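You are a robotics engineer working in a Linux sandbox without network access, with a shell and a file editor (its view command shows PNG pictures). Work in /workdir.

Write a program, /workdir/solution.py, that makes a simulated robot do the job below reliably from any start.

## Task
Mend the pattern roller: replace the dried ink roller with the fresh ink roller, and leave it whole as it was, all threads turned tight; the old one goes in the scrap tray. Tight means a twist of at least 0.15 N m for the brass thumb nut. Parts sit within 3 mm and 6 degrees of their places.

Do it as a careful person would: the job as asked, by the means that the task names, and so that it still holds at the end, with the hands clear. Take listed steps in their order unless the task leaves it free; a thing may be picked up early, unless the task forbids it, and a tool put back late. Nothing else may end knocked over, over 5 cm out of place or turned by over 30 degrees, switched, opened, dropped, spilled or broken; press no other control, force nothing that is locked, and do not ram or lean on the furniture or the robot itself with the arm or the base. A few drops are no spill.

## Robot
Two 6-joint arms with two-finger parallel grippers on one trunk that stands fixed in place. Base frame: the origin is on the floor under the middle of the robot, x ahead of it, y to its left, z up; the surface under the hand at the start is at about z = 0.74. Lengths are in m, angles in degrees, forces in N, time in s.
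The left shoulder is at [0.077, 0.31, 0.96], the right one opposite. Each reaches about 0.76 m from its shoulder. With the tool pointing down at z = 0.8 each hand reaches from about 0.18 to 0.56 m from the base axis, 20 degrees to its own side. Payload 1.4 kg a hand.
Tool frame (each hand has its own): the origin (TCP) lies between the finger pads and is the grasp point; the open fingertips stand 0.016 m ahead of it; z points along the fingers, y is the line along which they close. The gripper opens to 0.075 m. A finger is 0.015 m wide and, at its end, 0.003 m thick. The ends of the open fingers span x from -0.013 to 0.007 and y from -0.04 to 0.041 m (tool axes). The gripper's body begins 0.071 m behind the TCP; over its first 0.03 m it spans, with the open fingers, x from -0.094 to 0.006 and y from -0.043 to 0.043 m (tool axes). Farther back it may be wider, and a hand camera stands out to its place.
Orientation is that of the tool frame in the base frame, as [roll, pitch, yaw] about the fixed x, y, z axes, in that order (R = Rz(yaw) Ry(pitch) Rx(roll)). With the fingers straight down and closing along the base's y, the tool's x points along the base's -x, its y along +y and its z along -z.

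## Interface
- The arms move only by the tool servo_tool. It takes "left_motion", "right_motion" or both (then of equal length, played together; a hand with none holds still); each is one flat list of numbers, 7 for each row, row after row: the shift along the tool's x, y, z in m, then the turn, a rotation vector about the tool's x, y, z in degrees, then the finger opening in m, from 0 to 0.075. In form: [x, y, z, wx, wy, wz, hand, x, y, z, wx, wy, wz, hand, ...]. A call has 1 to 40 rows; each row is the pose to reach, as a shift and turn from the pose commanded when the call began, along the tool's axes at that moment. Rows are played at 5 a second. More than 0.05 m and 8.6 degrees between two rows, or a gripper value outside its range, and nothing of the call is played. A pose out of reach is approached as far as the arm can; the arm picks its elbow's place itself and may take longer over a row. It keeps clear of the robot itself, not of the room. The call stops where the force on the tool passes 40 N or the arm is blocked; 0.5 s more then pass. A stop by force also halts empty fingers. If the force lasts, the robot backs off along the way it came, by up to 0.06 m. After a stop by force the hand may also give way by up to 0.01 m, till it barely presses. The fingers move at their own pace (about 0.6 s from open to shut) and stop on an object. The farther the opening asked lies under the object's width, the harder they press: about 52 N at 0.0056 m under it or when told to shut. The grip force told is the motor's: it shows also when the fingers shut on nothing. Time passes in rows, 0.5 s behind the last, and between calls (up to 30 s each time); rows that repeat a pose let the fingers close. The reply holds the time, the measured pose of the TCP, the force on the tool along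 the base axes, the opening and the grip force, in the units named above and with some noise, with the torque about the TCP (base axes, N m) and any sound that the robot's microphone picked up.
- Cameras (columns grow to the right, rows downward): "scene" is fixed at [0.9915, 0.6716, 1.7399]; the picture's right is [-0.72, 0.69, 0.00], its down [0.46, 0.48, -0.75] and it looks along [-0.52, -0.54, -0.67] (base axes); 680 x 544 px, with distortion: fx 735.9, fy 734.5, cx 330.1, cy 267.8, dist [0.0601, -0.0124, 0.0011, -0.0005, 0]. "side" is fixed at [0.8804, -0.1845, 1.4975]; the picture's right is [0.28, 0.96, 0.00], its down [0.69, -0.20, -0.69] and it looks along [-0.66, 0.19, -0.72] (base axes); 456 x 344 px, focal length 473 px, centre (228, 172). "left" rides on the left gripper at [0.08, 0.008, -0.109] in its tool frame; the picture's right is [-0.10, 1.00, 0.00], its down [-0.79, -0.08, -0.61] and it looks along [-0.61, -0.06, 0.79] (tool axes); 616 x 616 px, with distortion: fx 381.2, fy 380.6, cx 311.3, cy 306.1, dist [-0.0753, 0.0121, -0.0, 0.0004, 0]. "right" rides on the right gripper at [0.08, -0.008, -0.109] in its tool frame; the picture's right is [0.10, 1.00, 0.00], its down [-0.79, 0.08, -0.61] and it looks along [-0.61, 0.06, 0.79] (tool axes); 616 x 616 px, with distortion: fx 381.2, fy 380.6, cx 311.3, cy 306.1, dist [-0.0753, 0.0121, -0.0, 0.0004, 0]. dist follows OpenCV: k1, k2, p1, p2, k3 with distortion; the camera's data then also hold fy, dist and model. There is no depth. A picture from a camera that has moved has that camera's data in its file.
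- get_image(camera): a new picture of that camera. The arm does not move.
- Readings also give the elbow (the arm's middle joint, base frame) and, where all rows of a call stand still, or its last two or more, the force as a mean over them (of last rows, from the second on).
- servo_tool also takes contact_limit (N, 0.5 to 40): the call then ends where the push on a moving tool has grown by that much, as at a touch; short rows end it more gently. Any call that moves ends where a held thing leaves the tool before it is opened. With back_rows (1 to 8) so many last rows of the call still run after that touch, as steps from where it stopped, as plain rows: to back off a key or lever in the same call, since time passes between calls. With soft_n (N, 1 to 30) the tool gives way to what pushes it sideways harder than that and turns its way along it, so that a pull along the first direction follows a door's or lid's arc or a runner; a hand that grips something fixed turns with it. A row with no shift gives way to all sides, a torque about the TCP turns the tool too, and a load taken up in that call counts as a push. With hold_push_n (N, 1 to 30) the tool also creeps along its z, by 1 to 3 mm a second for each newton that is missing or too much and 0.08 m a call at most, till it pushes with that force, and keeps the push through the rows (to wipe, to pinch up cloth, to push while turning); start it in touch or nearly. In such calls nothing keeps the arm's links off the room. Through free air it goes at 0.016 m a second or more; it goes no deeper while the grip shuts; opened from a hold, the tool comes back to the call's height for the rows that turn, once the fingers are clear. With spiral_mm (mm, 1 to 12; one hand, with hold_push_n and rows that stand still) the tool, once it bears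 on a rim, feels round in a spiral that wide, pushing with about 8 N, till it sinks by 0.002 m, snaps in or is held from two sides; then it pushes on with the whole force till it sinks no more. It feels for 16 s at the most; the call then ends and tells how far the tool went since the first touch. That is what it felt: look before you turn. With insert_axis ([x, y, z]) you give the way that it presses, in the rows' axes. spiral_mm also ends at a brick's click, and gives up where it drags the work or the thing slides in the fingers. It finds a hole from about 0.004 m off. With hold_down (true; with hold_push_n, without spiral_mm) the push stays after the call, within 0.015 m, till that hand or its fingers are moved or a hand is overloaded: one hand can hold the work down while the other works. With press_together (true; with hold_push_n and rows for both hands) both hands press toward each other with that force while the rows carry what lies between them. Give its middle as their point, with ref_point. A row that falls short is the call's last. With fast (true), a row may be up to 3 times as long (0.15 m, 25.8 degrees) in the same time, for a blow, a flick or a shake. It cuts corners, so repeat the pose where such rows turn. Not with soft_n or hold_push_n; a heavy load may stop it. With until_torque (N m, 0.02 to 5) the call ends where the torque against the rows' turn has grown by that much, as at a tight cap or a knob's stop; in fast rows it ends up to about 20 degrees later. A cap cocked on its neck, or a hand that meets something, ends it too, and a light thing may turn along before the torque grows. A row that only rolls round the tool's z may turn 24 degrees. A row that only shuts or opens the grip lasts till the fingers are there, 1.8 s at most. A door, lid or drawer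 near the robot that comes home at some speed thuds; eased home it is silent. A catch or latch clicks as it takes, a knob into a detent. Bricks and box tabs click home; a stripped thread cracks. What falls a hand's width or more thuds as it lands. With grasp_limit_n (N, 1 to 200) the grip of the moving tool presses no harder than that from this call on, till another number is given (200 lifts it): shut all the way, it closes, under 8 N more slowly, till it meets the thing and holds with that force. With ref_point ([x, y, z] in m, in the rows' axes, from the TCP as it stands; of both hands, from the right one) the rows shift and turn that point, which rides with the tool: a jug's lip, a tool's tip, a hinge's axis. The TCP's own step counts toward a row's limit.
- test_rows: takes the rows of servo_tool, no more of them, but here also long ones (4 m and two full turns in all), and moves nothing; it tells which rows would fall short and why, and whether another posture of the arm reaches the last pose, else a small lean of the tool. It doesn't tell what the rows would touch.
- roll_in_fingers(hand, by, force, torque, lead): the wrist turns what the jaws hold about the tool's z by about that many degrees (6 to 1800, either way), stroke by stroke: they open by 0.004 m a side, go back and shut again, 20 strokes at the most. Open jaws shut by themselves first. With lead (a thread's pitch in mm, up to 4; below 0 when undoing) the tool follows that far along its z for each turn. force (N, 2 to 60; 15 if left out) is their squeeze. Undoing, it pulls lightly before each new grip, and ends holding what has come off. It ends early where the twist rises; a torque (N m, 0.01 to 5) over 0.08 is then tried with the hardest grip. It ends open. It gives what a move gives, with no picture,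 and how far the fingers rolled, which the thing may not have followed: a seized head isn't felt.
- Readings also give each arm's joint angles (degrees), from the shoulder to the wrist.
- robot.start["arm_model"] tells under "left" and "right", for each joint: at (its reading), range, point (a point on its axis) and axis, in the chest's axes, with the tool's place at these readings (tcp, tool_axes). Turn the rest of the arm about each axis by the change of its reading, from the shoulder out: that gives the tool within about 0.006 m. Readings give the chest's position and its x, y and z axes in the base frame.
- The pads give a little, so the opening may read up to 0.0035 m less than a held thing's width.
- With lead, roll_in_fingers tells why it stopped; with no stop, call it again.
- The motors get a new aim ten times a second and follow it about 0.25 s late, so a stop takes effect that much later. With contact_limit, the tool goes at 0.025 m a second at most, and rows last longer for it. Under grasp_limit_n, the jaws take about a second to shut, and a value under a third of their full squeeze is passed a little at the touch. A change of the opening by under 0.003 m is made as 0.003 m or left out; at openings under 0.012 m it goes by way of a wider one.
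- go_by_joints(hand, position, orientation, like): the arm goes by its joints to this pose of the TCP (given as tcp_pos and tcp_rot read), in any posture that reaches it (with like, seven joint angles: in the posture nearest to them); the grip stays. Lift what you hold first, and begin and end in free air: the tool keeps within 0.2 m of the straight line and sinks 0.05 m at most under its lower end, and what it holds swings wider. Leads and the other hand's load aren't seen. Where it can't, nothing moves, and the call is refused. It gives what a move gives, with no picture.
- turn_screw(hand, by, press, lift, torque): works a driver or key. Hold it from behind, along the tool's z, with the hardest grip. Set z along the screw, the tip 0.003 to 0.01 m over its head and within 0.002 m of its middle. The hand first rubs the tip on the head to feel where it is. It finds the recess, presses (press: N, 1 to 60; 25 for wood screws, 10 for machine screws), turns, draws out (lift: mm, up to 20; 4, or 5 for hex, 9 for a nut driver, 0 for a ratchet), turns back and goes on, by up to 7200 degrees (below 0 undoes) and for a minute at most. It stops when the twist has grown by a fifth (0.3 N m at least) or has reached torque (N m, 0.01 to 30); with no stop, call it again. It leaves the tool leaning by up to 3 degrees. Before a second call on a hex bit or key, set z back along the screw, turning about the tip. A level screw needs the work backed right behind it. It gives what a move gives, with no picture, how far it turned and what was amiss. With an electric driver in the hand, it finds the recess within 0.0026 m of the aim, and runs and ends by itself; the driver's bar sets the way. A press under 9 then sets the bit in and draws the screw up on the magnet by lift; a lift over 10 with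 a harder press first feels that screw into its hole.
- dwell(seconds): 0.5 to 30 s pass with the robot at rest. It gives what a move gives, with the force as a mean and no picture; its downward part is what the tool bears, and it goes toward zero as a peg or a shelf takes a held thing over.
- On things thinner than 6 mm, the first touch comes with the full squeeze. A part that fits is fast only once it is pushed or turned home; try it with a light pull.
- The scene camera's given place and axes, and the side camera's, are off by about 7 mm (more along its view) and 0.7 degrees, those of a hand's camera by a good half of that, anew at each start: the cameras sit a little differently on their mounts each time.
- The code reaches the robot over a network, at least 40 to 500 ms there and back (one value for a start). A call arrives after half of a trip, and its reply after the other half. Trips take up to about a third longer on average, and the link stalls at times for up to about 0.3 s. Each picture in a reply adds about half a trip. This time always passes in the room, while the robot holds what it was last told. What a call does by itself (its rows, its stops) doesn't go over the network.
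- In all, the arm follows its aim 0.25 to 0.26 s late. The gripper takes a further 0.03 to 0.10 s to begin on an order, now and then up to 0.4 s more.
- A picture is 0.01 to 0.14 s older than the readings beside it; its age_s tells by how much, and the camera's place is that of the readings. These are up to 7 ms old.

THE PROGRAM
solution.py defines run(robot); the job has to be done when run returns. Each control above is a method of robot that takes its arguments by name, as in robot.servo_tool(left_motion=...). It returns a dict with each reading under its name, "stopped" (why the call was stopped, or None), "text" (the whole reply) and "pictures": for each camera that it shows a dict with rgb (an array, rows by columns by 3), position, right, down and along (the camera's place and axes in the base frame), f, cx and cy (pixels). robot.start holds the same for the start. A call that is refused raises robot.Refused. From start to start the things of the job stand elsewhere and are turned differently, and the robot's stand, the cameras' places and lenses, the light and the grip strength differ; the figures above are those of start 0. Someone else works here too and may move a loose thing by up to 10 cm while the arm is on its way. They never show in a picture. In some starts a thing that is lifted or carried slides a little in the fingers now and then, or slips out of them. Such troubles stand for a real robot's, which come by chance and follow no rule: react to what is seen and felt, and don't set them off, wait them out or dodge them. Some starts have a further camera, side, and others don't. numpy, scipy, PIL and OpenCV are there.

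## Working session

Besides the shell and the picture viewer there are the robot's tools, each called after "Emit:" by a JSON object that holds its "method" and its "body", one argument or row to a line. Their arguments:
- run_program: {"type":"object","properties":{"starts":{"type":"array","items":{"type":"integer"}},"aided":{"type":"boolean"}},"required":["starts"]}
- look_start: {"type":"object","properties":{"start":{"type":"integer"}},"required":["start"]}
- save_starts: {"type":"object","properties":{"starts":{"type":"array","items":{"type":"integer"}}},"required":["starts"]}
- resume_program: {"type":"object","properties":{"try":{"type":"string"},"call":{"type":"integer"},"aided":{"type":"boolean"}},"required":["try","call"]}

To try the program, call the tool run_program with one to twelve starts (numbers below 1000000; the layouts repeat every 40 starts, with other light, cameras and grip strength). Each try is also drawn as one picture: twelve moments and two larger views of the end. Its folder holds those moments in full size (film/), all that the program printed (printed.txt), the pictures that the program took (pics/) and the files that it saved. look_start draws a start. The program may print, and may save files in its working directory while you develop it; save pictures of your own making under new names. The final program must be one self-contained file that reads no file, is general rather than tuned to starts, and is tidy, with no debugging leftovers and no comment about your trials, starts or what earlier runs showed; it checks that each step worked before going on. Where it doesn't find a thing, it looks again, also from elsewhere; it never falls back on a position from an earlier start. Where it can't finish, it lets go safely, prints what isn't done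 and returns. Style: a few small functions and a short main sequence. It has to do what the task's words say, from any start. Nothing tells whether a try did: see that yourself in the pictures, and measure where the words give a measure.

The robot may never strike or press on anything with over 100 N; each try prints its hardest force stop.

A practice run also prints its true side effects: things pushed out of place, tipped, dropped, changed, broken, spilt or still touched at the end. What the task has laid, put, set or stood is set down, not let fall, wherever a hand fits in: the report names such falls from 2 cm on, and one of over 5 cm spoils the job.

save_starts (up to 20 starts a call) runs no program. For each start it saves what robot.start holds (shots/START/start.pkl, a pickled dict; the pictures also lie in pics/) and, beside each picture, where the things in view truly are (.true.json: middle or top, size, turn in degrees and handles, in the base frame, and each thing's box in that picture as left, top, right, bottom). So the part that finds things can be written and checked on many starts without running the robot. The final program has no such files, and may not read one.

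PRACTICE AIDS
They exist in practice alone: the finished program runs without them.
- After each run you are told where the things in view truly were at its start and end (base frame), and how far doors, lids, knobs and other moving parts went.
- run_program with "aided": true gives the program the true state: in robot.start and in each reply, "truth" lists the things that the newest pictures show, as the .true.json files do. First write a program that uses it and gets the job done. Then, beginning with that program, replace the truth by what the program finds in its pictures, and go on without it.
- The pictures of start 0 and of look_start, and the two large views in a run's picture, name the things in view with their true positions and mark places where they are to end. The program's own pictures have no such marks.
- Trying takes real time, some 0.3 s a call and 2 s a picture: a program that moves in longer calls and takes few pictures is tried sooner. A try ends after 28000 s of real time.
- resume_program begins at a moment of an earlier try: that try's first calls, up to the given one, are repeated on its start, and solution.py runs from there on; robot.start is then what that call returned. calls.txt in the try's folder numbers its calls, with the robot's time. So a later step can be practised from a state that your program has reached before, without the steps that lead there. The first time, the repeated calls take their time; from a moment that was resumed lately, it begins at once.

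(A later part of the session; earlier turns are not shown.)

```bash
cd /workdir/dev; python3 final.py; cat final_solution.py | sed -n 1,420p
```

```text
once: ['run']
undefined: {'trouble'}
long: []
1592 lines
unused in rim {'place', 'eye'}
"""Mends the pattern roller.

Thumb nut and side plate come off, the dried ink roller goes into the scrap tray, the fresh one onto
its axle, and plate and nut go back on. The motors' readings are too coarse for these fits, so the
hands' cameras steer: the outlines of the things are laid on the pictures' edges, which tells where
the hand, the work and the load truly are.
"""
from collections import namedtuple
from contextlib import suppress
from functools import lru_cache
from itertools import islice, product
from operator import itemgetter

import cv2
import numpy as np
from scipy.ndimage import gaussian_filter1d
from scipy.spatial import ConvexHull
from scipy.spatial.transform import Rotation

MM = 0.001
DEG = np.pi / 180
UP = np.array([0.0, 0.0, 1.0])
HERE = np.eye(4)
inv = np.linalg.inv
norm = np.linalg.norm
first = itemgetter(0)


class Trouble(Exception):
    """A step that can't be finished."""


class Slip(Exception):
    """The load has left the fingers."""


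# ---------------------------------------------------------------- poses

def turn(vector):
    return cv2.Rodrigues(np.asarray(vector, float))[0]


def turn_of(matrix):
    return Rotation.from_matrix(matrix[:3, :3]).as_rotvec()


def pose(place=(0, 0, 0), axes=np.eye(3)):
    matrix = np.eye(4)
    matrix[:3, :3], matrix[:3, 3] = axes, place
    return matrix


def standing(place, yaw=0.0, tilt=0.0):
    return pose(place, turn(UP * yaw * DEG) @ turn([0, tilt * DEG, 0]))


def apply(matrix, points):
    return np.asarray(points) @ matrix[:3, :3].T + matrix[:3, 3]


def twist(step, pivot):
    """The motion that shifts by step[:3] and turns by step[3:], in the axes of the pivot pose."""
    return pivot @ pose(step[:3], turn(step[3:])) @ inv(pivot)


def shifted(place, step):
    return pose(place[:3, 3] + step[:3], turn(step[3:]) @ place[:3, :3])


def gap(goal, now):
    """The step by which one pose is shifted to another."""
    return np.r_[goal[:3, 3] - now[:3, 3], turn_of(goal[:3, :3] @ now[:3, :3].T)]


def raised(place, height):
    return pose(UP * height) @ place


def bearing(vector):
    return np.arctan2(vector[1], vector[0]) / DEG


def slope_of(place):
    """The angle between a pose's z and the upward line."""
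    return np.arccos(np.clip(place[2, 2], -1, 1)) / DEG


def tilt_of(place):
    return min(slope_of(place), 180 - slope_of(place))


def spread(*values):
    """Expected errors: three shifts in mm and three turns in degrees."""
    return np.array(values) * np.repeat([MM, DEG], 3)


# ---------------------------------------------------------------- fitting shapes to pictures

class Solid:
    """A convex shape. `paint` holds up to four weightings of log(r, g, b) that make it stand out by about 1."""

    def __init__(self, points, paint=None, weight=1.0, hollow=False):
        self.points, self.paint, self.weight, self.hollow = np.array(points, float), paint, weight, hollow
        self.faces = np.unique(ConvexHull(self.points).equations.round(7), axis=0)
        random = np.random.default_rng(0)
        ends, share = self.points[random.integers(len(points), size=(2, 200))], random.random((200, 1))
        self.cloud = np.vstack([self.points, ends[0] * share + ends[1] * (1 - share)])

    def rim(self, place, eye):
        """Pairs of corner numbers round the outline, as seen from above."""
        rays = apply(place, self.points) - eye
        flat = rays[:, :2] / np.maximum(-rays[:, 2:], MM)
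        ring = ConvexHull(flat).vertices
        return np.c_[ring, np.roll(ring, -1)]

    def hides(self, place, eye, points):
        eye, points = apply(inv(place), eye), apply(inv(place), points)
        depth = points @ self.faces[:, :3].T + self.faces[:, 3] + 0.3 * MM
        rate = (eye - points) @ self.faces[:, :3].T + 1e-12
        cross = -depth / rate
        enter = np.where(rate < 0, cross, 0).max(1)
        return np.maximum(enter, 0) < np.where(rate > 0, cross, 1).min(1)


class Picture:
    """One picture with its lens; `place` is the camera's pose in the frame one works in."""

    def __init__(self, data):
        self.rgb = data["rgb"].astype(np.float32)
        self.log = np.log(cv2.GaussianBlur(self.rgb, (0, 0), 0.8) + 12)
        self.focus = np.array([data["f"], data.get("fy", data["f"])])
        self.centre = np.array([data["cx"], data["cy"]])
        self.dist = np.array(data.get("dist", np.zeros(5)), float)
        axes = np.array([data["right"], data["down"], data["along"]]).T
        self.place = pose(data["position"], Rotation.from_matrix(axes).as_matrix())
        self.free = np.ones(self.rgb.shape[:2], np.uint8)

    def pixels(self, points):
        local = apply(inv(self.place), points)
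        x, y = np.moveaxis(local[..., :2] / np.maximum(local[..., 2:], MM), -1, 0).clip(-1.5, 1.5)
        k1, k2, p1, p2, k3 = self.dist
        r = x * x + y * y
        gain = 1 + r * (k1 + r * (k2 + r * k3))
        bent = [x * gain + 2 * p1 * x * y + p2 * (r + 2 * x * x),
                y * gain + p1 * (r + 2 * y * y) + 2 * p2 * x * y]
        return np.stack(bent, -1) * self.focus + self.centre

    def on_level(self, pixels, height):
        """Where the rays through these pixels meet a level plane."""
        flat = (np.reshape(pixels, (-1, 1, 2)) - self.centre) / self.focus
        flat = cv2.undistortPoints(flat, np.eye(3), self.dist).reshape(-1, 2)
        rays = np.c_[flat, np.ones(len(flat))] @ self.place[:3, :3].T
        eye = self.place[:3, 3]
        return eye + rays * ((height - eye[2]) / np.minimum(rays[:, 2], -0.02))[:, None]

    def shows(self, pixels, margin=4):
        size = np.array(self.free.shape[::-1])
        u, v = np.clip(pixels, 0, size - 1).astype(int).T
        return ((pixels > margin) & (pixels < size - 1 - margin)).all(1) & (self.free[v, u] > 0)

    def blobs(self, colour, height):
        """Middle, bearing and spread on a level plane of the largest patches of this colour."""
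        red, green, blue = np.moveaxis(self.log, -1, 0)
        tones = np.stack([red - green, blue - green, green - np.percentile(green, 75)], -1)
        for tone in np.reshape(colour[0], (-1, 3)):
            like = (norm((tones - tone) / colour[1], axis=2) < 1) & (self.free > 0)
            _, labels, stats, _ = cv2.connectedComponentsWithStats(like.astype(np.uint8))
            for label in 1 + np.argsort(-stats[1:, 4])[:12]:
                if stats[label, 4] >= 12:
                    points = self.on_level(np.argwhere(labels == label)[:, ::-1], height)
                    sizes, axes = np.linalg.eigh(np.cov(points[:, :2].T))
                    yield points.mean(0), bearing(axes[:, 1]), np.sqrt(sizes[1])

    def mask(self, points, margin=3):
        """Leaves out the part of the picture that these points span."""
        hull = cv2.convexHull(self.pixels(points).round().astype(np.int32))
        cv2.fillConvexPoly(self.free, hull, 0)
        cv2.polylines(self.free, [hull], True, 0, 2 * margin)

    @staticmethod
    def read(image, pixels):
        u, v = np.moveaxis(pixels.astype(np.float32), -1, 0)
        return cv2.remap(image, u, v, cv2.INTER_LINEAR, borderMode=cv2.BORDER_REPLICATE)


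class Outline:
    """Points along the visible outline of placed solids, with their outward normals in a picture."""

    def __init__(self, picture, solids, others=(), spacing=3.0):
        eye, rows = picture.place[:3, 3], []
        for number, (solid, place) in enumerate(solids):
            if solid.paint is None:
                continue
            pairs = solid.rim(place, eye)
            a, b = apply(place, solid.points[pairs.T])
            length = norm(b - a, axis=1) / norm((a + b) / 2 - eye, axis=1) * picture.focus[0]
            ends = np.r_[0, np.cumsum(length)]
            at = np.arange(spacing / 2, ends[-1], spacing)
            side = np.searchsorted(ends, at) - 1
            share = (at - ends[side]) / length[side]
            along = (b - a)[side]
            rows.append(np.c_[a[side] + along * share[:, None], along / norm(along, axis=1)[:, None],
                              np.tile([*np.resize(solid.paint, 12), solid.weight, number], (len(at), 1))])
        whole, rows = len(rows[0]), np.vstack(rows)
        rows = rows[picture.shows(picture.pixels(rows[:, :3]))]
        for solid, place in [*solids, *others]:
            if len(rows) and not solid.hollow:
                rows = rows[~solid.hides(place, eye, rows[:, :3])]
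        self.points, self.paint = rows[:, :3], rows[:, 6:18].reshape(-1, 4, 3)
        self.weight, self.number = rows[:, 18], rows[:, 19].astype(int)
        self.pixels, self.shown = picture.pixels(self.points), (self.number == 0).sum() / max(whole, 1)
        along = picture.pixels(self.points + rows[:, 3:6] * 1e-5) - self.pixels
        self.normal = np.c_[-along[:, 1], along[:, 0]] / (norm(along, axis=1)[:, None] + 1e-12)
        self.picture = picture

    def slopes(self, pivot):
        """How far each point moves outward, in pixels, for each part of a twist about the pivot."""
        moved = [self.picture.pixels(apply(twist(step, pivot), self.points)) for step in np.eye(6) * 1e-5]
        return np.einsum("knc,nc->nk", moved - self.pixels, self.normal) / 1e-5

    def across(self, image, offsets):
        pixels = self.pixels[:, None] + self.normal[:, None] * offsets[..., None]
        return self.picture.read(image, pixels)

    def drops(self, strip, span):
        """How much the paint falls off outward, over `span` places of a strip of log colours."""
        level = np.einsum("ntc,nkc->knt", strip, self.paint)
        return (level[..., :-span] - level[..., span:]).max(0)

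    def contrast(self, reach):
        """How much each place across the outline looks like the solid's edge, from 0 to 1."""
        offsets = np.arange(-reach - 2.0, reach + 3)
        drops, free = self.drops(self.across(self.picture.log, offsets), 4), self.across(self.picture.free, offsets)
        return (drops * free[:, :-4] * free[:, 4:] * 1.5 - 0.2).clip(0, 1)

    def edges(self):
        """The edge's offset at each point to a fraction of a pixel, and how clear that edge is."""
        offsets = np.arange(-5, 5.1, 0.5)
        strip = gaussian_filter1d(self.across(self.picture.rgb, offsets), 1.2, axis=1)
        logs, change = np.log(strip + 12), norm(strip[:, 2:] - strip[:, :-2], axis=2)
        strength = change[:, 3:-3] * (self.drops(logs, 4)[:, 2:-2] * 3).clip(0, 1)
        rows, best = np.arange(len(strip)), (strength * np.exp(-(offsets[4:-4] / 4) ** 2)).argmax(1)
        a, b, c = (change[rows, best + k] for k in (2, 3, 4))
        shift = ((a - c) / np.minimum(2 * (a - 2 * b + c), -1e-6)).clip(-1, 1)
        return offsets[best + 4] + shift * 0.5, (self.drops(logs, 8)[rows, best] * 3 - 0.5).clip(0, 1)


def search(outline, slopes, spread, reach):
    """The twist that lays the outline best on edges up to `reach` pixels away."""
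    score = outline.contrast(reach) * outline.weight[:, None]
    rows, random = np.arange(len(score)), np.random.default_rng(0)
    best, width = np.zeros((1, len(spread))), reach / 4
    bend = slopes.T @ (slopes * outline.weight[:, None]) / outline.weight.sum()
    while width > 0.8:
        smooth = np.pad(gaussian_filter1d(score, width, axis=1), ((0, 0), (1, 1)))
        root = np.linalg.cholesky(inv(bend / (1.3 * width) ** 2 + np.diag(spread ** -2.0)))
        for _ in range(3):
            tries = best[random.integers(len(best), size=300)] + random.normal(size=(300, len(spread))) @ root.T
            tries = np.vstack([best, tries])
            where = (tries @ slopes.T + reach + 1.5).clip(0, 2 * reach + 2).astype(int)
            value = smooth[rows, where].sum(1) * np.exp(-0.01 * ((tries / spread) ** 2).sum(1))
            best = tries[np.argsort(-value)[:12]]
        width /= 1.7
    return best[0]


class Fit:
    """Moves bodies till their outlines lie on a picture's edges.

    A body is (placed solids, pivot pose, spread); the first one carries the others along.
    `motions` are the results, `match` is the share of the outline that found its edge.
    """

    def __init__(self, picture, bodies, reach=0, others=()):
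        self.bodies, self.motions = bodies, [HERE] * len(bodies)
        self.owner = np.repeat(np.arange(len(bodies)), [len(body[0]) for body in bodies])
        self.spread = np.concatenate([body[2] for body in bodies]) + 1e-7
        for span, cut in [(reach, 0), (reach // 3, 0), (0, 3.0), (0, 1.8), (0, 1.2)]:
            if not cut and span < 4:
                continue
            totals = [self.motions[0]] + [self.motions[0] @ motion for motion in self.motions[1:]]
            solids = [(solid, total @ place) for total, body in zip(totals, bodies) for solid, place in body[0]]
            self.outline = outline = Outline(picture, solids, others, 4.0 if span else 2.5)
            if len(outline.points) < 8:
                self.match = self.seen = 0
                return
            slopes = np.hstack([outline.slopes(total @ body[1]) * (self.owner[outline.number, None] * k == k * k)
                                for k, (total, body) in enumerate(zip(totals, bodies))])
            steps = search(outline, slopes, self.spread, span) if span else self.refine(slopes, cut)
            self.motions = [motion @ twist(step, body[1])
                            for motion, step, body in zip(self.motions, steps.reshape(-1, 6), bodies)]

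    def refine(self, slopes, cut):
        so_far = np.concatenate([gap(inv(body[1]) @ motion @ body[1], HERE)
                                 for motion, body in zip(self.motions, self.bodies)])
        offset, clear = self.outline.edges()
        step = np.zeros(len(so_far))
        for _ in range(6):
            miss = offset - slopes @ step
            weight = self.outline.weight * clear * (1 - (miss / cut).clip(-1, 1) ** 2) ** 2
            bend = slopes.T @ (slopes * weight[:, None]) + np.diag(self.spread ** -2.0)
            step = np.linalg.solve(bend, slopes.T @ (weight * offset) - so_far / self.spread ** 2)
        self.found = (abs(miss) < 1.2) & (clear > 0.3)
        self.match, self.seen = self.found.mean(), self.found.sum()
        return step


# ---------------------------------------------------------------- the things, in the work frame
# Its origin lies on the board's top under the ink roller's axle, y runs from handle to wheel.
# Shapes are given in mm.

TEAL, PURPLE, RED = np.array([[-1, 0.5, 0.5], [0, -1.2, 1.2], [1, -0.5, -0.5]])
WOOD, BROWN, BRASS = np.array([[1.7, 1.7, -3.4], [1.2, -0.2, -2], [0, 1.2, -1.2]])
WHITE, DARK, SHADE = np.array([[-0.6, 1, 0], [-0.4, -0.4, -0.4], [0, -1, -1]])
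MAUVE, FACE = np.array([[-1, -1, 1.3], [-0.9, -0.9, 1.8], TEAL, -TEAL]), np.array([TEAL, -SHADE])


def prism(outline, low, high):
    return np.vstack([np.c_[outline, np.full(len(outline), z)] for z in (low, high)]) * MM


def box(x0, x1, y0, y1, low, high):
    return prism([(x0, y0), (x1, y0), (x1, y1), (x0, y1)], low, high)


def arc(radius, x=0, y=0, start=0, end=352.5):
    angles = np.arange(start, end + 1, 7.5) * DEG
    return np.c_[x + radius * np.cos(angles), y + radius * np.sin(angles)]


def lathe(*rings, y=0):
    """A round shape from pairs of radius and height."""
    return np.vstack([prism(arc(radius, 0, y), height - 0.01, height) for radius, height in rings])


def roller(paint):
    body = lathe(*((radius, side * z) for side in (-1, 1) for radius, z in ((14.5, 11.1), (13.3, 12.3), (7, 12.7))))
    return [Solid(body, paint), *(Solid(lathe((radius, z)), colour) for z in (-12.75, 12.75)
                                  for radius, colour in ((7.1, -1.5 * DARK), (4.35, DARK)))]


BENCH_TOP, TABLE = 0.74, -9 * MM
STUD, WHEEL = -44.7, 43.9
CHEEK = np.vstack([arc(8, 8, 51.7, 0, 90), arc(8, -8, 51.7, 90, 180), arc(16, 0, -48.7, 180, 360)])
SQUARE = np.vstack([arc(12, 30.7 * x, 30.7 * y, start, start + 90)
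                    for x, y, start in ((1, 1, 0), (-1, 1, 90), (-1, -1, 180), (1, -1, 270))])
POSTS = {"nut": Solid(lathe((3.1, 36), (3.1, 51), (2, 52.8), y=STUD), -TEAL),
         "fresh": Solid(lathe((4.05, 6), (4.05, 35)), -TEAL)}
SHAPES = {
    "board": [Solid(box(-160, 39.7, -271.2, 168.8, -9, 0), WOOD, 0.3)],
    "stops": [Solid(prism(arc(3.5, -80.3, 119.2), 0, 11), BROWN, 2),
              *(Solid(box(-115.3, -65.5, y, y + 6.7, 0, 7.7), BROWN) for y in (-74.9, 5.4)),
              *(Solid(box(x, x + 7.7, y, y + 17.6, 0, 7.4), BROWN) for x in (-24.4, 16.7) for y in (-55.3, 33.1))],
    "frame": [Solid(lathe((25.2, 33.5), y=WHEEL), WHITE), Solid(lathe((28.5, 8), (28.5, 33), y=WHEEL)),
              Solid(prism(CHEEK, 0, 6), TEAL, 0.5), Solid(prism(CHEEK, 5.9, 6), FACE, 0.5),
              Solid(box(-13, 13, -58.8, -32.5, 6, 36)), Solid(box(-13, 13, -156, -58, 8, 34)),
              Solid(box(-10, 10, 59, 68, 0, 7.4)), *POSTS.values(),
              *(Solid(lathe((2.5, 34), (2.5, 41.5), (1.5, 43.5), y=y)) for y in (0, WHEEL))],
    "plate": [Solid(prism(CHEEK, -3, 3), TEAL), Solid(prism(CHEEK, 2.9, 3), FACE),
              *(Solid(lathe((radius, 3), y=y), SHADE, 2) for radius, y in ((3.45, STUD), (3, 0), (3, WHEEL)))],
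    "nut": [Solid(lathe((7, -5), (11.1, -3.4), (11.9, -2.6), (11.9, 4.2), (11.1, 5)), BRASS),
            *(Solid(lathe((3.23, z)), DARK) for z in (-5.02, 5.02))],
    "trunk": [Solid(box(-150, 153, -440, 440, -170, -110))],
    "old": roller(MAUVE),
    "fresh": roller(PURPLE),
    "tray": [Solid(np.vstack([prism(SQUARE * 0.95, -12, -11), prism(SQUARE, 8.5, 9.5)]), RED, hollow=True),
             Solid(prism(SQUARE * 0.9, -12, -8)),
             *(Solid(box(*sides, 4, 9.5)) for near in (-42, 38)
               for sides in ((near, near + 4, -35, 35), (-35, 35, near, near + 4)))],
}
# Middle and range of log(r / g), log(b / g) and brightness.
COLOURS = {"plate": ([-1.2, 0, -0.3], [0.55, 0.4, 3]), "nut": ([0.3, -1.1, -0.4], [0.35, 0.42, 3]),
           "old": ([0.1, 0.1, -0.7, 0.05, 0.08, -0.25], [0.18, 0.18, 0.5]), "fresh": ([0.5, 0.9, -1], [0.5, 0.55, 3]),
           "tray": ([1.5, -0.1, -1], [0.55, 0.4, 3])}
HALF = {name: abs(shapes[0].points).max(0) for name, shapes in SHAPES.items()}
SEATS = {"plate": pose(UP * 39 * MM), "nut": pose(np.array([0, STUD, 47.3]) * MM),
         "old": pose(UP * 21 * MM), "fresh": pose(UP * 21 * MM)}
FIXED = {"board": HERE, "stops": HERE}
ROUND = ("nut", "old", "fresh")
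THREAD = 6 * MM
FLIP = standing((0, 0, 0), 0, 180)


def placed(places):
    return [(solid, place) for name, place in places.items() for solid in SHAPES[name]]


class Relief:
    """The height of all that stands on the bench, on a millimetre grid."""

    def __init__(self, places):
        levels = np.full((1200, 1200), TABLE, np.float32)
        corners = [apply(place, solid.points) for solid, place in placed(places) if not solid.hollow]
        for points in sorted(corners, key=lambda points: points[:, 2].max()):
            cv2.fillConvexPoly(levels, cv2.convexHull(self.cells(points)), points[:, 2].max())
        self.levels = {0: levels}

    @staticmethod
    def cells(points):
        return (points[..., :2] / MM + 600).round().clip(0, 1199).astype(np.int32)

    def under(self, points, margin=0):
        """The height of what lies within `margin` mm under each point."""
        if margin not in self.levels:
            patch = cv2.getStructuringElement(cv2.MORPH_ELLIPSE, (2 * margin + 1, 2 * margin + 1))
            self.levels[margin] = cv2.dilate(self.levels[0], patch)
        u, v = self.cells(points).T
        return self.levels[margin][v, u]

    def over(self, points, margin=0):
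        return (points[:, 2] - self.under(points, margin)).min()

    def room(self, points):
        """The free space beside the points, in mm."""
        return next((margin for margin in (8, 5, 3, 1) if self.over(points, margin) > 0), 0)


# ---------------------------------------------------------------- the hands

JOINTS = [0, 1, 3, 4, 5, 6]
```

```bash
cd /workdir; python3 dev/sum.py 035 | cut -c1-220 | head -80; cat dev/x_awk.py
```

```text
== 035_start3001 503 939s real time 2071.46 | The thumb nut bears a twist of 0.30 N m. The pattern roller is mended and the dried roller lies in the scrap tray.
  spot:fresh spot:tray spot:tray 17strokes 
  138 nut l[-50. 29. 3.6 0. 29. 0. 0. 6. ] lift8/0.3 
  168 plate l[-90. 29. 5.5 -2. 29. 0. 0. 6. ] lift9/0.1 
  200 old l[-90. 36. 5. 0. 36. 0. 0. 6.] lift5/0.0 
  230 fresh l[-90. 22. 5. 0. 22. 0. 0. 6.] al4>z-0.2 
  264 plate l[-90. 29. 1.8 -2. 29. 0. 0. 6. ] al3>z0.07 
  291 nut l[-30. 22. 3.6 0. 22. 0. 0. 6. ] al4>z0.21 20strokes tight 0 0.30 0.00 spot:tray
== 035_start3003 441 923s real time 1914.38 | The thumb nut bears a twist of 0.28 N m. The pattern roller is mended and the dried roller lies in the scrap tray.
  spot:fresh spot:fresh spot:tray spot:tray 14strokes 
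  121 nut l[-10. 15. 3.6 0. 15. 0. 0. 6. ] lift4/-0.1 
  147 plate r[90. 15. 5.5 -2. 15. 0. 0. 6. ] lift5/0.8 
  176 old l[-90. 15. 5. 0. 15. 0. 0. 6.] lift6/0.0 
  209 fresh l[-90. 15. 5. 0. 15. 0. 0. 6.] slid(0.7 -1.0 0.5)@226 al3>z-0.65 
  238 plate l[-90. 15. 5.5 -2. 15. 0. 0. 6. ] al1>z-0.34 
  262 nut l[-10. 15. 3.6 0. 15. 0. 0. 6. ] spot:nut 
  272 nut l[-50. 15. 3.6 0. 15. 0. 0. 6. ] al1>z-0.39 13strokes tight 0.01 0.28 -0.00 spot:tray
== 035_start3006 507 928s real time 2039.98 | The thumb nut bears a twist of 0.31 N m. The pattern roller is mended and the dried roller lies in the scrap tray.
  spot:fresh spot:tray spot:tray 19strokes 
  155 nut l[-10. 22. 3.6 0. 22. 0. 0. 6. ] lift5/-0.9 
  181 plate l[-90. 22. 5.5 -2. 22. 0. 0. 6. ] lift4/0.1 
  209 old l[-90. 36. 5. 0. 36. 0. 0. 6.] lift6/-0.1 slid(-1.0 -1.2 1.9)@230 high high 
  241 fresh l[-90. 22. 5. 0. 22. 0. 0. 6.] al5>z29.43 al0>z-0.29 
  276 plate l[-90. 22. 1.8 -2. 22. 0. 0. 6. ] al1>z0.36 
  300 nut l[-30. 22. 3.6 0. 22. 0. 0. 6. ] al2>z-0.48 18strokes tight 0.01 0.31 -0.00 spot:tray
== 035_start3010 440 992s real time 1997.49 | The thumb nut bears a twist of 0.30 N m. The pattern roller is mended and the dried roller lies in the scrap tray.
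  spot:fresh spot:tray spot:tray 14strokes 
  116 nut l[-10. 15. 3.6 0. 15. 0. 0. 6. ] lift5/-0.0 high 
  146 plate r[90. 15. 5.5 -2. 15. 0. 0. 6. ] lift4/-0.2 
  178 old r[90. 15. 5. 0. 15. 0. 0. 6.] lift4/-0.1 
  207 fresh l[-90. 15. 5. 0. 15. 0. 0. 6.] al1>z-0.29 
  234 plate l[-90. 15. 5.5 -2. 15. 0. 0. 6. ] al2>z-0.07 
  260 nut l[-10. 15. 3.6 0. 15. 0. 0. 6. ] al3>z5.15 al0>z-0.1 14strokes tight 0 0.30 -0.00 spot:tray
== 035_start3013 421 793s real time 1731.30 | The thumb nut bears a twist of 0.31 N m. The pattern roller is mended and the dried roller lies in the scrap tray.
  spot:fresh spot:tray spot:tray 14strokes 
  117 nut l[-10. 15. 3.6 0. 15. 0. 0. 6. ] slid(-1.3 -0.9 -0.9)@130 lift5/0.0 high spot:fresh spot:fresh 
  149 plate l[-90. 15. 1.8 -2. 15. 0. 0. 6. ] lift4/0.0 
  175 old l[-90. 22. 5. 0. 22. 0. 0. 6.] lift7/-0.1 high 
  207 fresh l[-90. 15. 5. 0. 15. 0. 0. 6.] al2>z-0.4 
  233 plate l[-90. 15. 5.5 -2. 15. 0. 0. 6. ] al4>z-0.34 
  264 nut l[-10. 15. 3.6 0. 15. 0. 0. 6. ] al1>z-0.26 13strokes tight 0.02 0.31 -0.00 spot:tray spot:old
== 035_start3015 450 868s real time 1894.39 | The thumb nut bears a twist of 0.27 N m. The pattern roller is mended and the dried roller lies in the scrap tray.
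  spot:fresh spot:fresh spot:tray spot:tray 14strokes 
  124 nut l[-10. 22. 3.6 0. 22. 0. 0. 6. ] slid(-1.4 -1.1 0.3)@135 lift4/-0.7 high high high 
  152 plate l[-90. 15. 5.5 -2. 15. 0. 0. 6. ] lift5/0.1 
  179 old l[-90. 29. 5. 0. 29. 0. 0. 6.] lift6/-0.1 
  208 fresh l[ 94.66 36. 7. 0. -28. 26. 0. 6. ] 
  230 fresh l[-90. 15. 5. 0. 15. 0. 0. 6.] al3>z-0.01 
  258 plate l[-90. 15. 5.5 -2. 15. 0. 0. 6. ] al1>z0.18 
  281 nut l[-10. 15. 3.6 0. 15. 0. 0. 6. ] al1>z-0.05 15strokes tight 0.01 0.27 0.44 spot:tray
== 035_start3018 468 875s real time 1873.81 | The side plate slipped out of the fingers. The thumb nut bears a twist of 0.28 N m. The pattern roller is mended and the dried roller lies in the scrap tray.
  spot:fresh spot:tray spot:tray 14strokes 
  113 nut l[-10. 15. 3.6 0. 15. 0. 0. 6. ] lift5/0.1 
  141 plate r[90. 15. 5.5 -2. 15. 0. 0. 6. ] lift4/0.3 SHORT@161['stopped in row 6 (right hand): the held thing left the tool; the commanded pose is now t SLIP plate@161 
  165 plate l[-90. 15. 5.5 -2. 15. 0. 0. 6. ] lift6/0.0 
  192 old l[-90. 15. 5. 0. 15. 0. 0. 6.] lift5/0.0 
  225 fresh l[-1.92 15. 7. 0. 31.28 0. 0. 6. ] slid(4.1 -5.9 4.2)@244 
  250 fresh l[-90. 15. 5. 0. 15. 0. 0. 6.] al2>z-0.06 
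  275 plate l[-90. 15. 5.5 -2. 15. 0. 0. 6. ] al4>z0.14 
  305 nut l[-10. 15. 3.6 0. 15. 0. 0. 6. ] slid(-0.4 0.0 4.6)@324 al1>z4.49 slid(0.4 -0.3 -3.4)@326 al0>z-0.09 13strokes tight 0.03 0.28 0.00 spot:tray
== 035_start3021 505 890s real time 2047.03 | The thumb nut bears a twist of 0.30 N m. The pattern roller is mended and the dried roller lies in the scrap tray.
  spot:fresh spot:tray spot:tray 17strokes 
  142 nut l[-10. 22. 3.6 0. 22. 0. 0. 6. ] lift4/0.0 
  168 plate l[-90. 22. 5.5 -2. 22. 0. 0. 6. ] lift5/0.1 
  196 old l[-90. 36. 5. 0. 36. 0. 0. 6.] lift5/0.1 slid(0.1 -0.2 2.3)@216 
  224 fresh l[-90. 22. 5. 0. 22. 0. 0. 6.] spot:fresh 
  232 fresh l[-50. 22. 5. 0. 22. 0. 0. 6.] al2>z0.56 
  263 plate l[-90. 22. 5.5 -2. 22. 0. 0. 6. ] slid(0.5 -1.3 0.6)@281 al5>z0.72 
  297 nut l[-10. 22. 3.6 0. 22. 0. 0. 6. ] al2>z4.94 al0>z5.45 al2>z0.06 18strokes tight 0.02 0.30 -0.00 spot:tray
== 035_start3023 468 896s real time 1834.81 | The thumb nut bears a twist of 0.29 N m. The pattern roller is mended and the dried roller lies in the scrap tray.
  spot:fresh spot:fresh spot:tray spot:tray 14strokes 
  119 nut l[-10. 15. 3.6 0. 15. 0. 0. 6. ] lift4/-0.1 
  147 plate r[90. 15. 5.5 -2. 15. 0. 0. 6. ] lift4/0.9 
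  174 old r[90. 15. 5. 0. 15. 0. 0. 6.] lift6/0.1 
  207 fresh l[ 0.86 -28. 7. 0. 36. 26. 0. 6. ] slid(-1.6 3.3 -0.5)@223 
  229 fresh l[-90. 15. 5. 0. 15. 0. 0. 6.] al1>z28.22 al0>z28.24 al1>z28.28 al0>z28.31 al3>z-0.01 
  270 plate l[-90. 15. 5.5 -2. 15. 0. 0. 6. ] slid(0.6 -1.1 0.5)@287 al1>z0.3 
  295 nut l[-10. 15. 3.6 0. 15. 0. 0. 6. ] al2>z-0.56 13strokes tight 0.01 0.29 -0.00 spot:tray
== 035_start3027 433 864s real time 1778.85 | The thumb nut bears a twist of 0.31 N m. The pattern roller is mended and the dried roller lies in the scrap tray.
  spot:fresh spot:fresh spot:tray spot:tray 14strokes 


# ---- development only: drops parts beside the frame and fetches them again
def _drop(bench, name, rng):
    for _ in range(4):
        if name == 'plate':
            goal = standing(np.array([rng.uniform(-46, -30), rng.uniform(-25, 20), 0]) * MM, rng.uniform(-10, 10))
            goal[2, 3] = 3 * MM + Relief(bench.places(name)).under(apply(goal, SHAPES[name][0].cloud), 3).max() + 12 * MM
        else:
            goal = pose(np.array([rng.choice([-1, -1, -1, 1]) * rng.uniform(17, 24), rng.uniform(-120, 10), 47 + HALF[name][2] / MM]) * MM)
        plan = choose(bench, name, [goal, raised(goal, 10 * MM), raised(goal, 25 * MM)], [])
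        if plan and approach(bench, name, plan):
            def let_go(bench, name, plan):
                carry(bench, plan, plan.goal, 0); note('SOUND drop', name, show(plan.hand.place @ plan.hand.hold)); return True
            move(bench, name, plan, let_go)
            note('SOUND landed', name, show(bench.places()[name]), truth(bench, name)); return
def _trial(bench, name, rng, count):
    for k in range(count):
        try:
            _drop(bench, name, rng); n0 = len(_R[0].log); start = bench.places()[name]
            def done():
                p = bench.places()[name]
                return name in bench.loose and slope_of(p) < 6 and not on_frame(p[:3, 3]) and (p[0, 3] < -.075 if name == 'plate' else p[0, 3] < -.039 and abs(p[2, 3] - HALF[name][2]) < .002)
            deliver(bench, name, lambda: resting_places(bench, name), set_down, done)
            print(name, show(start), 'fetched in', len(_R[0].log) - n0, 'calls')
        except Trouble as t:
            print(name, 'FAILED', t, show(bench.places().get(name, HERE))); return
def run(robot):
    rng = np.random.default_rng(int(abs(sum(robot.start['left_tcp_pos'])) * 1e4))
    bench = Bench(robot)
    try:
        begin(bench); set_aside(bench, 'nut'); _trial(bench, 'nut', rng, 2)
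        set_aside(bench, 'plate'); _trial(bench, 'plate', rng, 3)
        set_aside(bench, 'old'); _trial(bench, 'old', rng, 1)
    except Trouble as t: print('STOP', t)
    withdraw(bench)
```

```bash
cd /workdir/dev; sed -n 420,880p final_solution.py
```

```text
JOINTS = [0, 1, 3, 4, 5, 6]
MOUNTS = {"left": pose([0.08, 0.008, -0.1094], turn(np.array([-28.43, -31.38, 91.76]) * DEG)),
          "right": pose([0.08, -0.008, -0.1094], turn(np.array([-30.56, -27.73, 81.09]) * DEG))}
FINGER = np.array([(-32.09, 1.14, -16.14), (-17.22, 0.13, 0.37), (-4.6, 0.15, 14.4), (5.81, 0.17, 14.34),
                   (6.42, 2.71, 14.49), (6.64, 7.55, -13.21), (6.76, 20.94, -45.44),
                   (7, 30, -65), (-45, 2, -60), (-6, 0, 16), (-6, 3, 16), (6.5, 0, 16), (6.5, 3, 16)]) * MM
FINGER_CLOUD, TIP = Solid(FINGER).cloud, FINGER[-4:]
BODY_CLOUD = np.vstack([Solid(box(-94, 8, -50, 50, -130, -68)).cloud,
                        apply(MOUNTS["left"], Solid(box(-24, 24, -24, 24, -26, 4)).cloud)])
PINCH = np.array([-1, 0, 9.5]) * MM


def tool(point, yaw, lean):
    """The tool's pose with the pinch at this point; it leans about the line the fingers close along."""
    axes = standing(point, yaw, -lean)[:3, :3] @ np.diag([-1.0, 1, -1])
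    return pose(point - axes @ PINCH, axes)


def yaw_of(place):
    return bearing(np.cross(place[:3, 1], UP))


def fingers(opening, points=FINGER):
    return [(points + [0, opening / 2, 0]) * [1, sign, 1] for sign in (1, -1)]


def width_of(name, play=0.0):
    return 2 * (HALF[name][0] + play)


def gripper(*openings):
    return np.vstack([BODY_CLOUD, *(part for opening in openings for part in fingers(opening, FINGER_CLOUD))])


def between(start, end, share):
    """A pose on the straight way between two, with the hand never turned through its back."""
    swing = UP * (yaw_of(end) - yaw_of(start)) * DEG
    rest = turn_of(turn(-swing) @ end[:3, :3] @ start[:3, :3].T)
    axes = turn(swing * share) @ turn(rest * share) @ start[:3, :3]
    return pose(apply(start, PINCH) * (1 - share) + apply(end, PINCH) * share - axes @ PINCH, axes)


class FingerEdge:
    """A finger's outline as the hand's camera sees it."""
    paint, weight, hollow = DARK, 1.0, True

    def __init__(self, points):
        self.points = points[:7][::-1] if points[0, 1] > 0 else points[:7]

    def rim(self, place, eye):
        return np.c_[0:6, 1:7]


class Linkage:
    """One arm's joints, for telling what it reaches; the hand is never rolled fully backwards."""

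    def __init__(self, start, side):
        model = start["arm_model"][side]
        chest = pose(start["chest position"], np.transpose(start["chest axes"]))
        self.rest, self.range = np.radians(model["at"])[JOINTS], np.radians(model["range"])[JOINTS]
        self.range[-1, 0] += 15 * DEG
        self.points = apply(chest, np.array(model["point"])[JOINTS])
        self.axes = np.array(model["axis"])[JOINTS] @ chest[:3, :3].T
        self.axes /= norm(self.axes, axis=1)[:, None]
        self.tool = chest @ pose(model["tcp"], Rotation.from_matrix(np.transpose(model["tool_axes"])).as_matrix())

    def forward(self, angles):
        motion, axes, points = HERE, [], []
        for axis, point, angle in zip(self.axes, self.points, angles - self.rest):
            axes.append(motion[:3, :3] @ axis)
            points.append(apply(motion, point))
            motion = motion @ twist(np.r_[0, 0, 0, axis * angle], pose(point))
        place = motion @ self.tool
        return place, np.c_[np.cross(axes, place[:3, 3] - points), axes].T

    def solve(self, goal):
        """The joint angles that come nearest to a pose, and whether they reach it."""
        angles, scale = self.rest, np.repeat([1, 0.2], 3)
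        for _ in range(14):
            place, slopes = self.forward(angles)
            miss, slopes = gap(goal, place) * scale, slopes * scale[:, None]
            if norm(miss) < 0.3 * MM:
                return angles, True
            step = np.linalg.solve(slopes.T @ slopes + 1e-4 * np.eye(6), slopes.T @ miss)
            angles = np.clip(angles + step * min(1, 0.6 / abs(step).max()), *self.range.T)
        return angles, False

    def spare(self, goal):
        """Degrees left to the nearest joint limit or to a stretched elbow; below 0 if out of reach."""
        angles, reached = self.solve(goal)
        room = np.r_[angles - self.range[:, 0], self.range[:, 1] - angles] / DEG
        return min(room.min(), (angles[2] / DEG - 25) / 2) if reached else -1.0


class Hand:
    """One hand. `read` is its pose by the motors, `error` what its camera adds to that, `aim` its command."""

    def __init__(self, bench, side):
        self.bench, self.robot, self.side, self.reply = bench, bench.robot, side, bench.robot.start
        self.linkage = Linkage(self.reply, side)
        self.mount, self.error = MOUNTS[side], np.zeros(6)
        self.sent, self.grip, self.checked = bench.work @ self.read, self.opening, None
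        self.load, self.hold, self.anyhow = None, HERE, False

    @property
    def read(self):
        axes = Rotation.from_euler("xyz", self.reply[self.side + "_tcp_rot"], degrees=True).as_matrix()
        return inv(self.bench.work) @ pose(self.reply[self.side + "_tcp_pos"], axes)

    @property
    def place(self):
        return shifted(self.read, self.error)

    @property
    def aim(self):
        return inv(self.bench.work) @ self.sent

    @property
    def home(self):
        return inv(self.bench.work) @ tool(np.array([0.24, 0.4 if self.side == "left" else -0.4, 0.96]), 0, 0)

    @property
    def opening(self):
        return min(self.reply[self.side + "_opening"], 0.075)

    @property
    def torque(self):
        return self.reply[self.side + "_wrist_torque"][2]

    def holds(self, name):
        if self.anyhow:
            return self.opening > 2.5 * MM
        return -4.5 * MM < self.opening - width_of(name) < 3.5 * MM

    def command(self, place):
        return shifted(place, -self.error)

    def spare(self, place):
        return self.linkage.spare(self.bench.work @ self.command(place))

    def midway(self, start, end):
        """The pose at which each joint is halfway between two poses."""
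        angles = [self.linkage.solve(self.bench.work @ self.command(place))[0] for place in (start, end)]
        return shifted(inv(self.bench.work) @ self.linkage.forward(np.mean(angles, 0))[0], self.error)

    def play(self, aims, **options):
        """Runs the command through these poses; False if the call was cut short or the hand stayed behind."""
        rows = []
        for aim in aims:
            step = inv(self.aim) @ aim
            rows += [*step[:3, 3], *turn_of(step) / DEG, self.grip]
        try:
            self.reply = self.robot.servo_tool(**{self.side + "_motion": [float(v) for v in rows]}, **options)
        except self.robot.Refused:
            return False
        short = self.reply["stopped"] or any("out of reach" in key for key in self.reply)
        behind = norm(gap(aims[-1], self.read)[:3])
        aim = self.read if short or behind > 12 * MM else aims[-1]
        if "row's line" in str(short):
            path = [self.aim, *aims]
            path = [between(a, b, share) for a, b in zip(path, path[1:]) for share in np.linspace(0, 1, 9)]
            aim = min(path, key=lambda place: norm(gap(place, self.read)[:3]))
        self.sent = self.bench.work @ aim
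        if self.load and not self.holds(self.load):
            raise Slip
        return not short and behind < 20 * MM

    def steer(self, aim, speed=0.1, rest=3, **options):
        """Eases the command along a straight line to this one."""
        step = gap(aim, self.aim)
        angle = max(norm(step[3:]) / DEG, abs(yaw_of(aim) - yaw_of(self.aim)))
        count = int(np.ceil(1.6 * max(norm(step[:3]) * 5 / speed, angle / 7.5, 0.5)))
        shares = (1 - np.cos(np.arange(1, count + 1) * np.pi / count)) / 2
        aims = [between(self.aim, aim, share) for share in shares] + [aim] * rest
        return all(self.play(aims[at:at + 40], **options) for at in range(0, len(aims), 40))

    def go(self, place, **options):
        return self.steer(self.command(place), **options)

    def rise(self, height, **options):
        return self.steer(raised(self.aim, height), **options)

    def swoop(self, aim):
        """Lifts a little and comes down steadily on this command; joints that start from rest stick and jump."""
        lift = [raised(between(self.aim, aim, share), share * 11 * MM) for share in (0.3, 0.7, 1, 1)]
        self.play(lift + [raised(aim, height * MM) for height in (9.5, 7.5, 5.5, 3.5, 1.5, 0, 0, 0)])

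    def line_up(self, place):
        """Comes down on a place in free air till the hand rests right there."""
        for gain in (1, 0.6, 0.5, 0.4):
            miss = gap(place, self.place)
            if norm(miss[:2]) < 1.3 * MM:
                return
            self.swoop(shifted(self.aim, gain * miss))

    def sink(self, place):
        """Goes straight down to the height of a place; False if something is in the way."""
        return self.rise((place - self.place)[2, 3], speed=0.025, contact_limit=12)

    def settle(self, place, within, tries):
        """Corrects the command till the hand has come to rest near this place."""
        for _ in range(tries):
            miss = gap(place, self.place)
            if norm(miss[:3]) < within and norm(miss[3:]) < 20 * within:
                return
            self.steer(shifted(self.aim, 0.5 * miss))

    def set_grip(self, opening, force=None):
        self.grip = opening
        self.play([self.aim] * (5 if force else 3), **({"grasp_limit_n": force} if force else {}))

    def picture(self):
        picture = Picture(self.robot.get_image(camera=self.side)["pictures"][self.side])
        picture.place = self.mount
        return picture

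    def calibrate(self):
        """Finds how the camera sits on the gripper from the outline of the fingers."""
        edges = [(FingerEdge(points), HERE) for points in fingers(self.opening)]
        fit = Fit(self.picture(), [(edges, self.mount, spread(5, 5, 5, 0.15, 0.15, 0.15))], 36)
        if fit.match > 0.7:
            self.mount = inv(fit.motions[0]) @ self.mount
        return fit.match > 0.7

    def view(self):
        """A picture placed in the work frame, with the gripper masked out."""
        picture = self.picture()
        for points in fingers(self.opening):
            cv2.fillPoly(picture.free, [picture.pixels(points[:9]).round().astype(np.int32)], 0)
        picture.free[400:] = 0
        picture.free = cv2.erode(picture.free, np.ones((7, 7), np.uint8))
        picture.place = self.place @ self.mount
        return picture


# ---------------------------------------------------------------- finding things

PLAY, LIFT = spread(0.6, 0.8, 0, 0, 0, 0.4), spread(0.3, 0.3, 3, 1.5, 1, 0.3)
FOUND = 0.6  # The share of a thing's outline that has to lie on edges.
GROUND = Relief(FIXED)
REVERSED = {"nut": FLIP, "plate": standing((0, 0, 0), 180)}  # So turned, they look nearly the same.
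ENDS = np.array([[0, STUD, 0], [0, WHEEL, 0]]) * MM


def board_guesses(picture, level):
    """Where the work frame may lie, going by patches of the side plate's and the nut's colour."""
    for middle, axis, size in picture.blobs(COLOURS["plate"], level + 33 * MM):
        for yaw in (axis - 90, axis + 90) if 18 * MM < size < 55 * MM else ():
            yield standing(middle, yaw) @ pose(np.array([0, 5, -33]) * MM)
    for middle, _, size in picture.blobs(COLOURS["nut"], level + SEATS["nut"][2, 3]):
        if 3 * MM < size < 10 * MM:
            yield pose(middle - SEATS["nut"][:3, 3])


def find_board(picture, level):
    """The work frame in the picture's own frame, or None."""
    solids, best = placed({**FIXED, "frame": HERE, "plate": SEATS["plate"], "nut": SEATS["nut"]}), (0.5, None)
    for guess in board_guesses(picture, level):
        reach = int(picture.focus[0] * 0.025 / norm(guess[:3, 3] - picture.place[:3, 3]))
        fit = Fit(picture, [([(solid, guess @ place) for solid, place in solids], guess,
                             spread(10, 10, 5, 2, 2, 5))], reach)
        if fit.seen > 150:
            best = max(best, (fit.match, fit.motions[0] @ guess), key=first)
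    return best[1]


def upended(name, place):
    """The same pose of a thing with its z not pointing down; only the nut isn't alike both ways up."""
    if place[2, 2] < 0 and name != "nut":
        place = place @ FLIP
    return standing(place[:3, 3], bearing(place[:3, 2]), slope_of(place)) if name in ROUND else place


def off_board(point):
    corners = SHAPES["board"][0].points
    return norm((point - point.clip(corners.min(0), corners.max(0)))[:2])


def on_frame(point):
    return abs(point[0]) < 32 * MM and -160 * MM < point[1] < 80 * MM


def on_top(place):
    return on_frame(place[:3, 3]) and place[2, 3] > 30 * MM


class Bench:
    """What is known of the work: `mounted` parts are placed on the frame, `loose` ones on the bench."""

    def __init__(self, robot):
        self.robot, self.frame, self.loose, self.sure = robot, HERE, {}, False
        self.mounted = {name: SEATS[name] for name in ("old", "plate", "nut")}
        self.cameras = [name for name in ("scene", "side") if name in robot.start["pictures"]]
        self.work = pose([0.42, 0, BENCH_TOP - TABLE])  # The middle of the hands' reach, till the board is found.
        self.hands = [Hand(self, side) for side in ("left", "right")]

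    def places(self, *without):
        places = {**FIXED, "frame": self.frame, "trunk": inv(self.work) @ pose(self.robot.start["chest position"]),
                  **self.loose, **{name: self.frame @ seat for name, seat in self.mounted.items()}}
        return {name: place for name, place in places.items() if name not in without}

    def in_place(self, name):
        return name in self.mounted and slope_of(self.mounted[name]) < 90

    def hidden(self, eye, points, names=("trunk",)):
        """Whether the things named hide any of these points from a camera at this pose."""
        solids = placed({name: self.places()[name] for name in names})
        return any(solid.hides(place, eye[:3, 3], points).any() for solid, place in solids if not solid.hollow)

    def register(self, picture, pivot, doubt, play):
        """Places the picture by the board and the frame; the frame has some play in its cleats."""
        if abs(apply(self.frame, ENDS) - ENDS)[:, :2].max() > 3 * MM:  # More than the cleats allow.
            self.frame = HERE
        frame = self.places(*FIXED, "trunk", *self.loose, *ROUND)
        others = self.places(*FIXED, *frame)
        bodies, fits = [(placed(frame), self.frame, play)], []
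        for scale in (doubt, 2 * doubt + 1):
            fits.append(Fit(picture, [(placed(FIXED), pivot, scale * spread(1.5, 1.5, 1.5, 0.5, 0.5, 0.5)), *bodies],
                            int(8 * scale), placed(others)))
            fit = max(fits, key=lambda fit: fit.match * (fit.seen > 40))
            if fit.match > FOUND:
                break
        sure = fit.match > 0.5 and fit.seen > 40 and norm(turn_of(fit.motions[0])) < 7 * DEG
        if sure:
            picture.place, self.frame = inv(fit.motions[0]) @ picture.place, fit.motions[1] @ self.frame
        return sure

    def look(self, hand, play=PLAY):
        """A picture of the hand's camera; it tells where the load is and, if `sure`, the hand and the frame."""
        picture = hand.view()
        if hand.load:
            self.check_load(hand, picture)
        step = gap(hand.read, hand.checked)
        self.sure = self.register(picture, hand.place, min(1 + norm(step[:3]) * 15 + norm(step[3:]), 3), play)
        if self.sure:
            hand.error, hand.checked = gap(picture.place @ inv(hand.mount), hand.read), hand.read
        return picture

    def check_load(self, hand, picture):
        """Follows a thing that slides in the fingers, and masks it out of the picture."""
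        solids, pivot = placed({hand.load: hand.place @ hand.hold}), hand.place @ pose(PINCH)
        fits = [Fit(picture, [(solids, pivot, spread(0.5 * scale, 0.4, 0.5 * scale, 0.5, 1.5 * scale, 0.5))], 4 * scale)
                for scale in (1, 6)]
        fit = fits[int(fits[1].match > fits[0].match + 0.05)]
        if fit.match > 0.55:
            hand.hold = inv(hand.place) @ fit.motions[0] @ hand.place @ hand.hold
        picture.mask(apply(hand.place @ hand.hold, SHAPES[hand.load][0].points))

    def fit(self, picture, name, guess, doubt, reach=0.0, shown=0.25):
        """How well a thing's outline fits up to `reach` from this guess, and its pose there."""
        reach = int(min(picture.focus[0] * reach / norm(guess[:3, 3] - picture.place[:3, 3]), 40))
        fit = Fit(picture, [(placed({name: guess}), pose(guess[:3, 3]), doubt)], reach,
                  placed(self.places(name, "board")))
        if fit.seen <= 12 or fit.outline.shown < shown:
            return 0, guess
        inside = fit.outline.across(picture.log, np.array([-3.0]))[:, 0]
        mistaken = name in ("old", "fresh") and (np.percentile(inside @ PURPLE, 70) > 0.25) != (name == "fresh")
        return fit.match * (not mistaken), fit.motions[0] @ guess

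    def measure(self, picture, name, guess, reach, shown):
        """Fits a loose thing and sets it on its support, level or on its side where it is nearly so."""
        match, place = self.fit(picture, name, guess, spread(6, 6, 4, 8, 8, 10), reach, shown)
        if match < 0.45 or name == "tray" and tilt_of(place) > 15:
            return 0, place
        place, relief = upended(name, place), GROUND if name == "tray" else Relief(self.places(name))
        middle, rests, cloud = place[:3, 3], [(place, 2)], SHAPES[name][0].cloud
        propped = np.ptp(relief.under(apply(place, cloud), 3)) > 2 * MM
        trust = 1 if propped or tilt_of(place) > 82 else FOUND + 0.01  # Nothing stays tilted on flat ground.
        if tilt_of(place) < 20:
            rests.insert(0, (standing(middle, bearing(place[:3, 0]), 180 * (place[2, 2] < 0)), 0))
        if tilt_of(place) > 60 and name in ROUND:
            rests.insert(0, (standing(middle, bearing(place[:3, 2]), 90), 0))
        for rest, sway in rests:
            drop = relief.over(middle + (apply(rest, cloud) - middle) * [0.7, 0.7, 1])
            if abs(drop) < 13 * MM:
                rest = pose(picture.on_level(picture.pixels(middle), middle[2] - drop)[0], rest[:3, :3])
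                firm, rest = self.fit(picture, name, rest, spread(2, 2, 0, sway, sway, 3))
                if firm > match - (0.25 if sway else 0.12):
                    return min(max(firm, 0.95 * match), trust if sway else 1), upended(name, rest)
                if not propped and not sway:
                    return min(0.9 * match, trust), upended(name, rest)
        buried = GROUND.over(middle[None]) < 0 or relief.over(middle[None]) < -5 * MM - HALF[name][2]
        return 0 if buried or drop > 25 * MM else min(0.9 * match, trust), place

    def track(self, picture, name):
        """Whether a loose thing is still about where it was, if toppled or turned over; its pose is kept up to date."""
        if name not in self.loose:
            return False
        last = self.loose[name]
        match, place = self.measure(picture, name, last, 8 * MM, 0.25)
        guesses = [standing(last[:3, 3], bearing(last[:3, 0]))] * int(20 < slope_of(last) < 160)
        for guess in guesses + [guess @ REVERSED[name] for guess in (last, *guesses) if name in REVERSED]:
            other = self.measure(picture, name, guess, 8 * MM, 0.25)
            match, place = other if other[0] > max(match + 0.1, FOUND) else (match, place)
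        if match > FOUND - 0.05:
            self.loose[name] = place
        return match > FOUND - 0.05

    def spot(self, picture, name):
        """Whether a loose thing shows anywhere in the picture; its pose is brought up to date."""
        best, size = (FOUND, None), HALF[name].max()
        blobs = [*picture.blobs(COLOURS[name], HALF[name][2]),
                 *(blob for blob in picture.blobs(COLOURS[name], 45 * MM) if on_frame(blob[0]))]
        for middle, axis, width in blobs:
            if off_board(middle) > (0.15 if name == "tray" else 0.3) or not 0.3 * size < width < 1.3 * size:
                continue
            turns = {"plate": product((axis - 90, axis + 90), (0, -40, 40, -80, 80)),
                     "tray": product((0, 22, 45, 67), [0])}
            lying = [(yaw, 90) for yaw in range(0, 360 if name == "nut" else 180, 30)]
            for yaw, tilt in turns.get(name, [(0, 0), *lying, *product(range(0, 360, 72), [35])]):
                found = self.measure(picture, name, standing(middle, yaw, tilt), 15 * MM, 0.6)
                best = max(best, found, key=first)
        if best[1] is not None:
            self.loose[name] = best[1]
            self.track(picture, name)
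        return best[1] is not None

    def seated(self, picture, name):
        """Whether a part is on its pins, the nut anywhere on its thread; it then counts as mounted."""
        half = THREAD / 2 * (name == "nut")
        seat = self.frame @ raised(SEATS[name], half)
        match, place = self.fit(picture, name, seat, spread(0.3, 0.3, 2 + half / MM, 0.5, 0.5, 0.3), 3 * MM + half)
        off = gap(place, seat)
        level = tilt_of(place) < 2.5 and -2 * (MM + half) < off[2] < 2 * MM + half
        if match < 0.55 or norm(off[:2]) > 1.8 * MM or not level:
            return False
        self.loose.pop(name, None)
        self.mounted[name] = raised(SEATS[name], half + np.clip(off[2], -half, half))
        return True

    def overlook(self, camera):
        """A picture of a fixed camera, placed in the work frame."""
        picture = Picture(self.robot.get_image(camera=camera)["pictures"][camera])
        picture.place = inv(self.work) @ picture.place
        self.register(picture, HERE, 3, 0 * PLAY)
        return picture


# ---------------------------------------------------------------- choosing how to take and to put

LEANS = (15, 22, 29, 36)
YAWS = range(-150, 151, 20)
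BARS = np.array([-90, -30, 10.7]) * MM
ON_SIDE, ANYHOW = 90, 120
WIDE, NARROW = 6 * MM, 2.5 * MM
Way = namedtuple("Way", "yaw lean depth along last_lean askew roll play", defaults=[0, WIDE])
Plan = namedtuple("Plan", "hand way put goal")


@lru_cache
def gripper_round(name, play=WIDE):
    return gripper(width_of(name, min(play, 0)), width_of(name, play))


def sag(way):
    """How much lower the plate's one long edge lies than its middle, where the hand is rolled against it."""
    return HALF["plate"][0] * np.sin(abs(way.roll) * DEG)


def grasp(name, place, way, relief):
    """The tool's pose round a thing, its tips `depth` under the middle or as low as there is room."""
```

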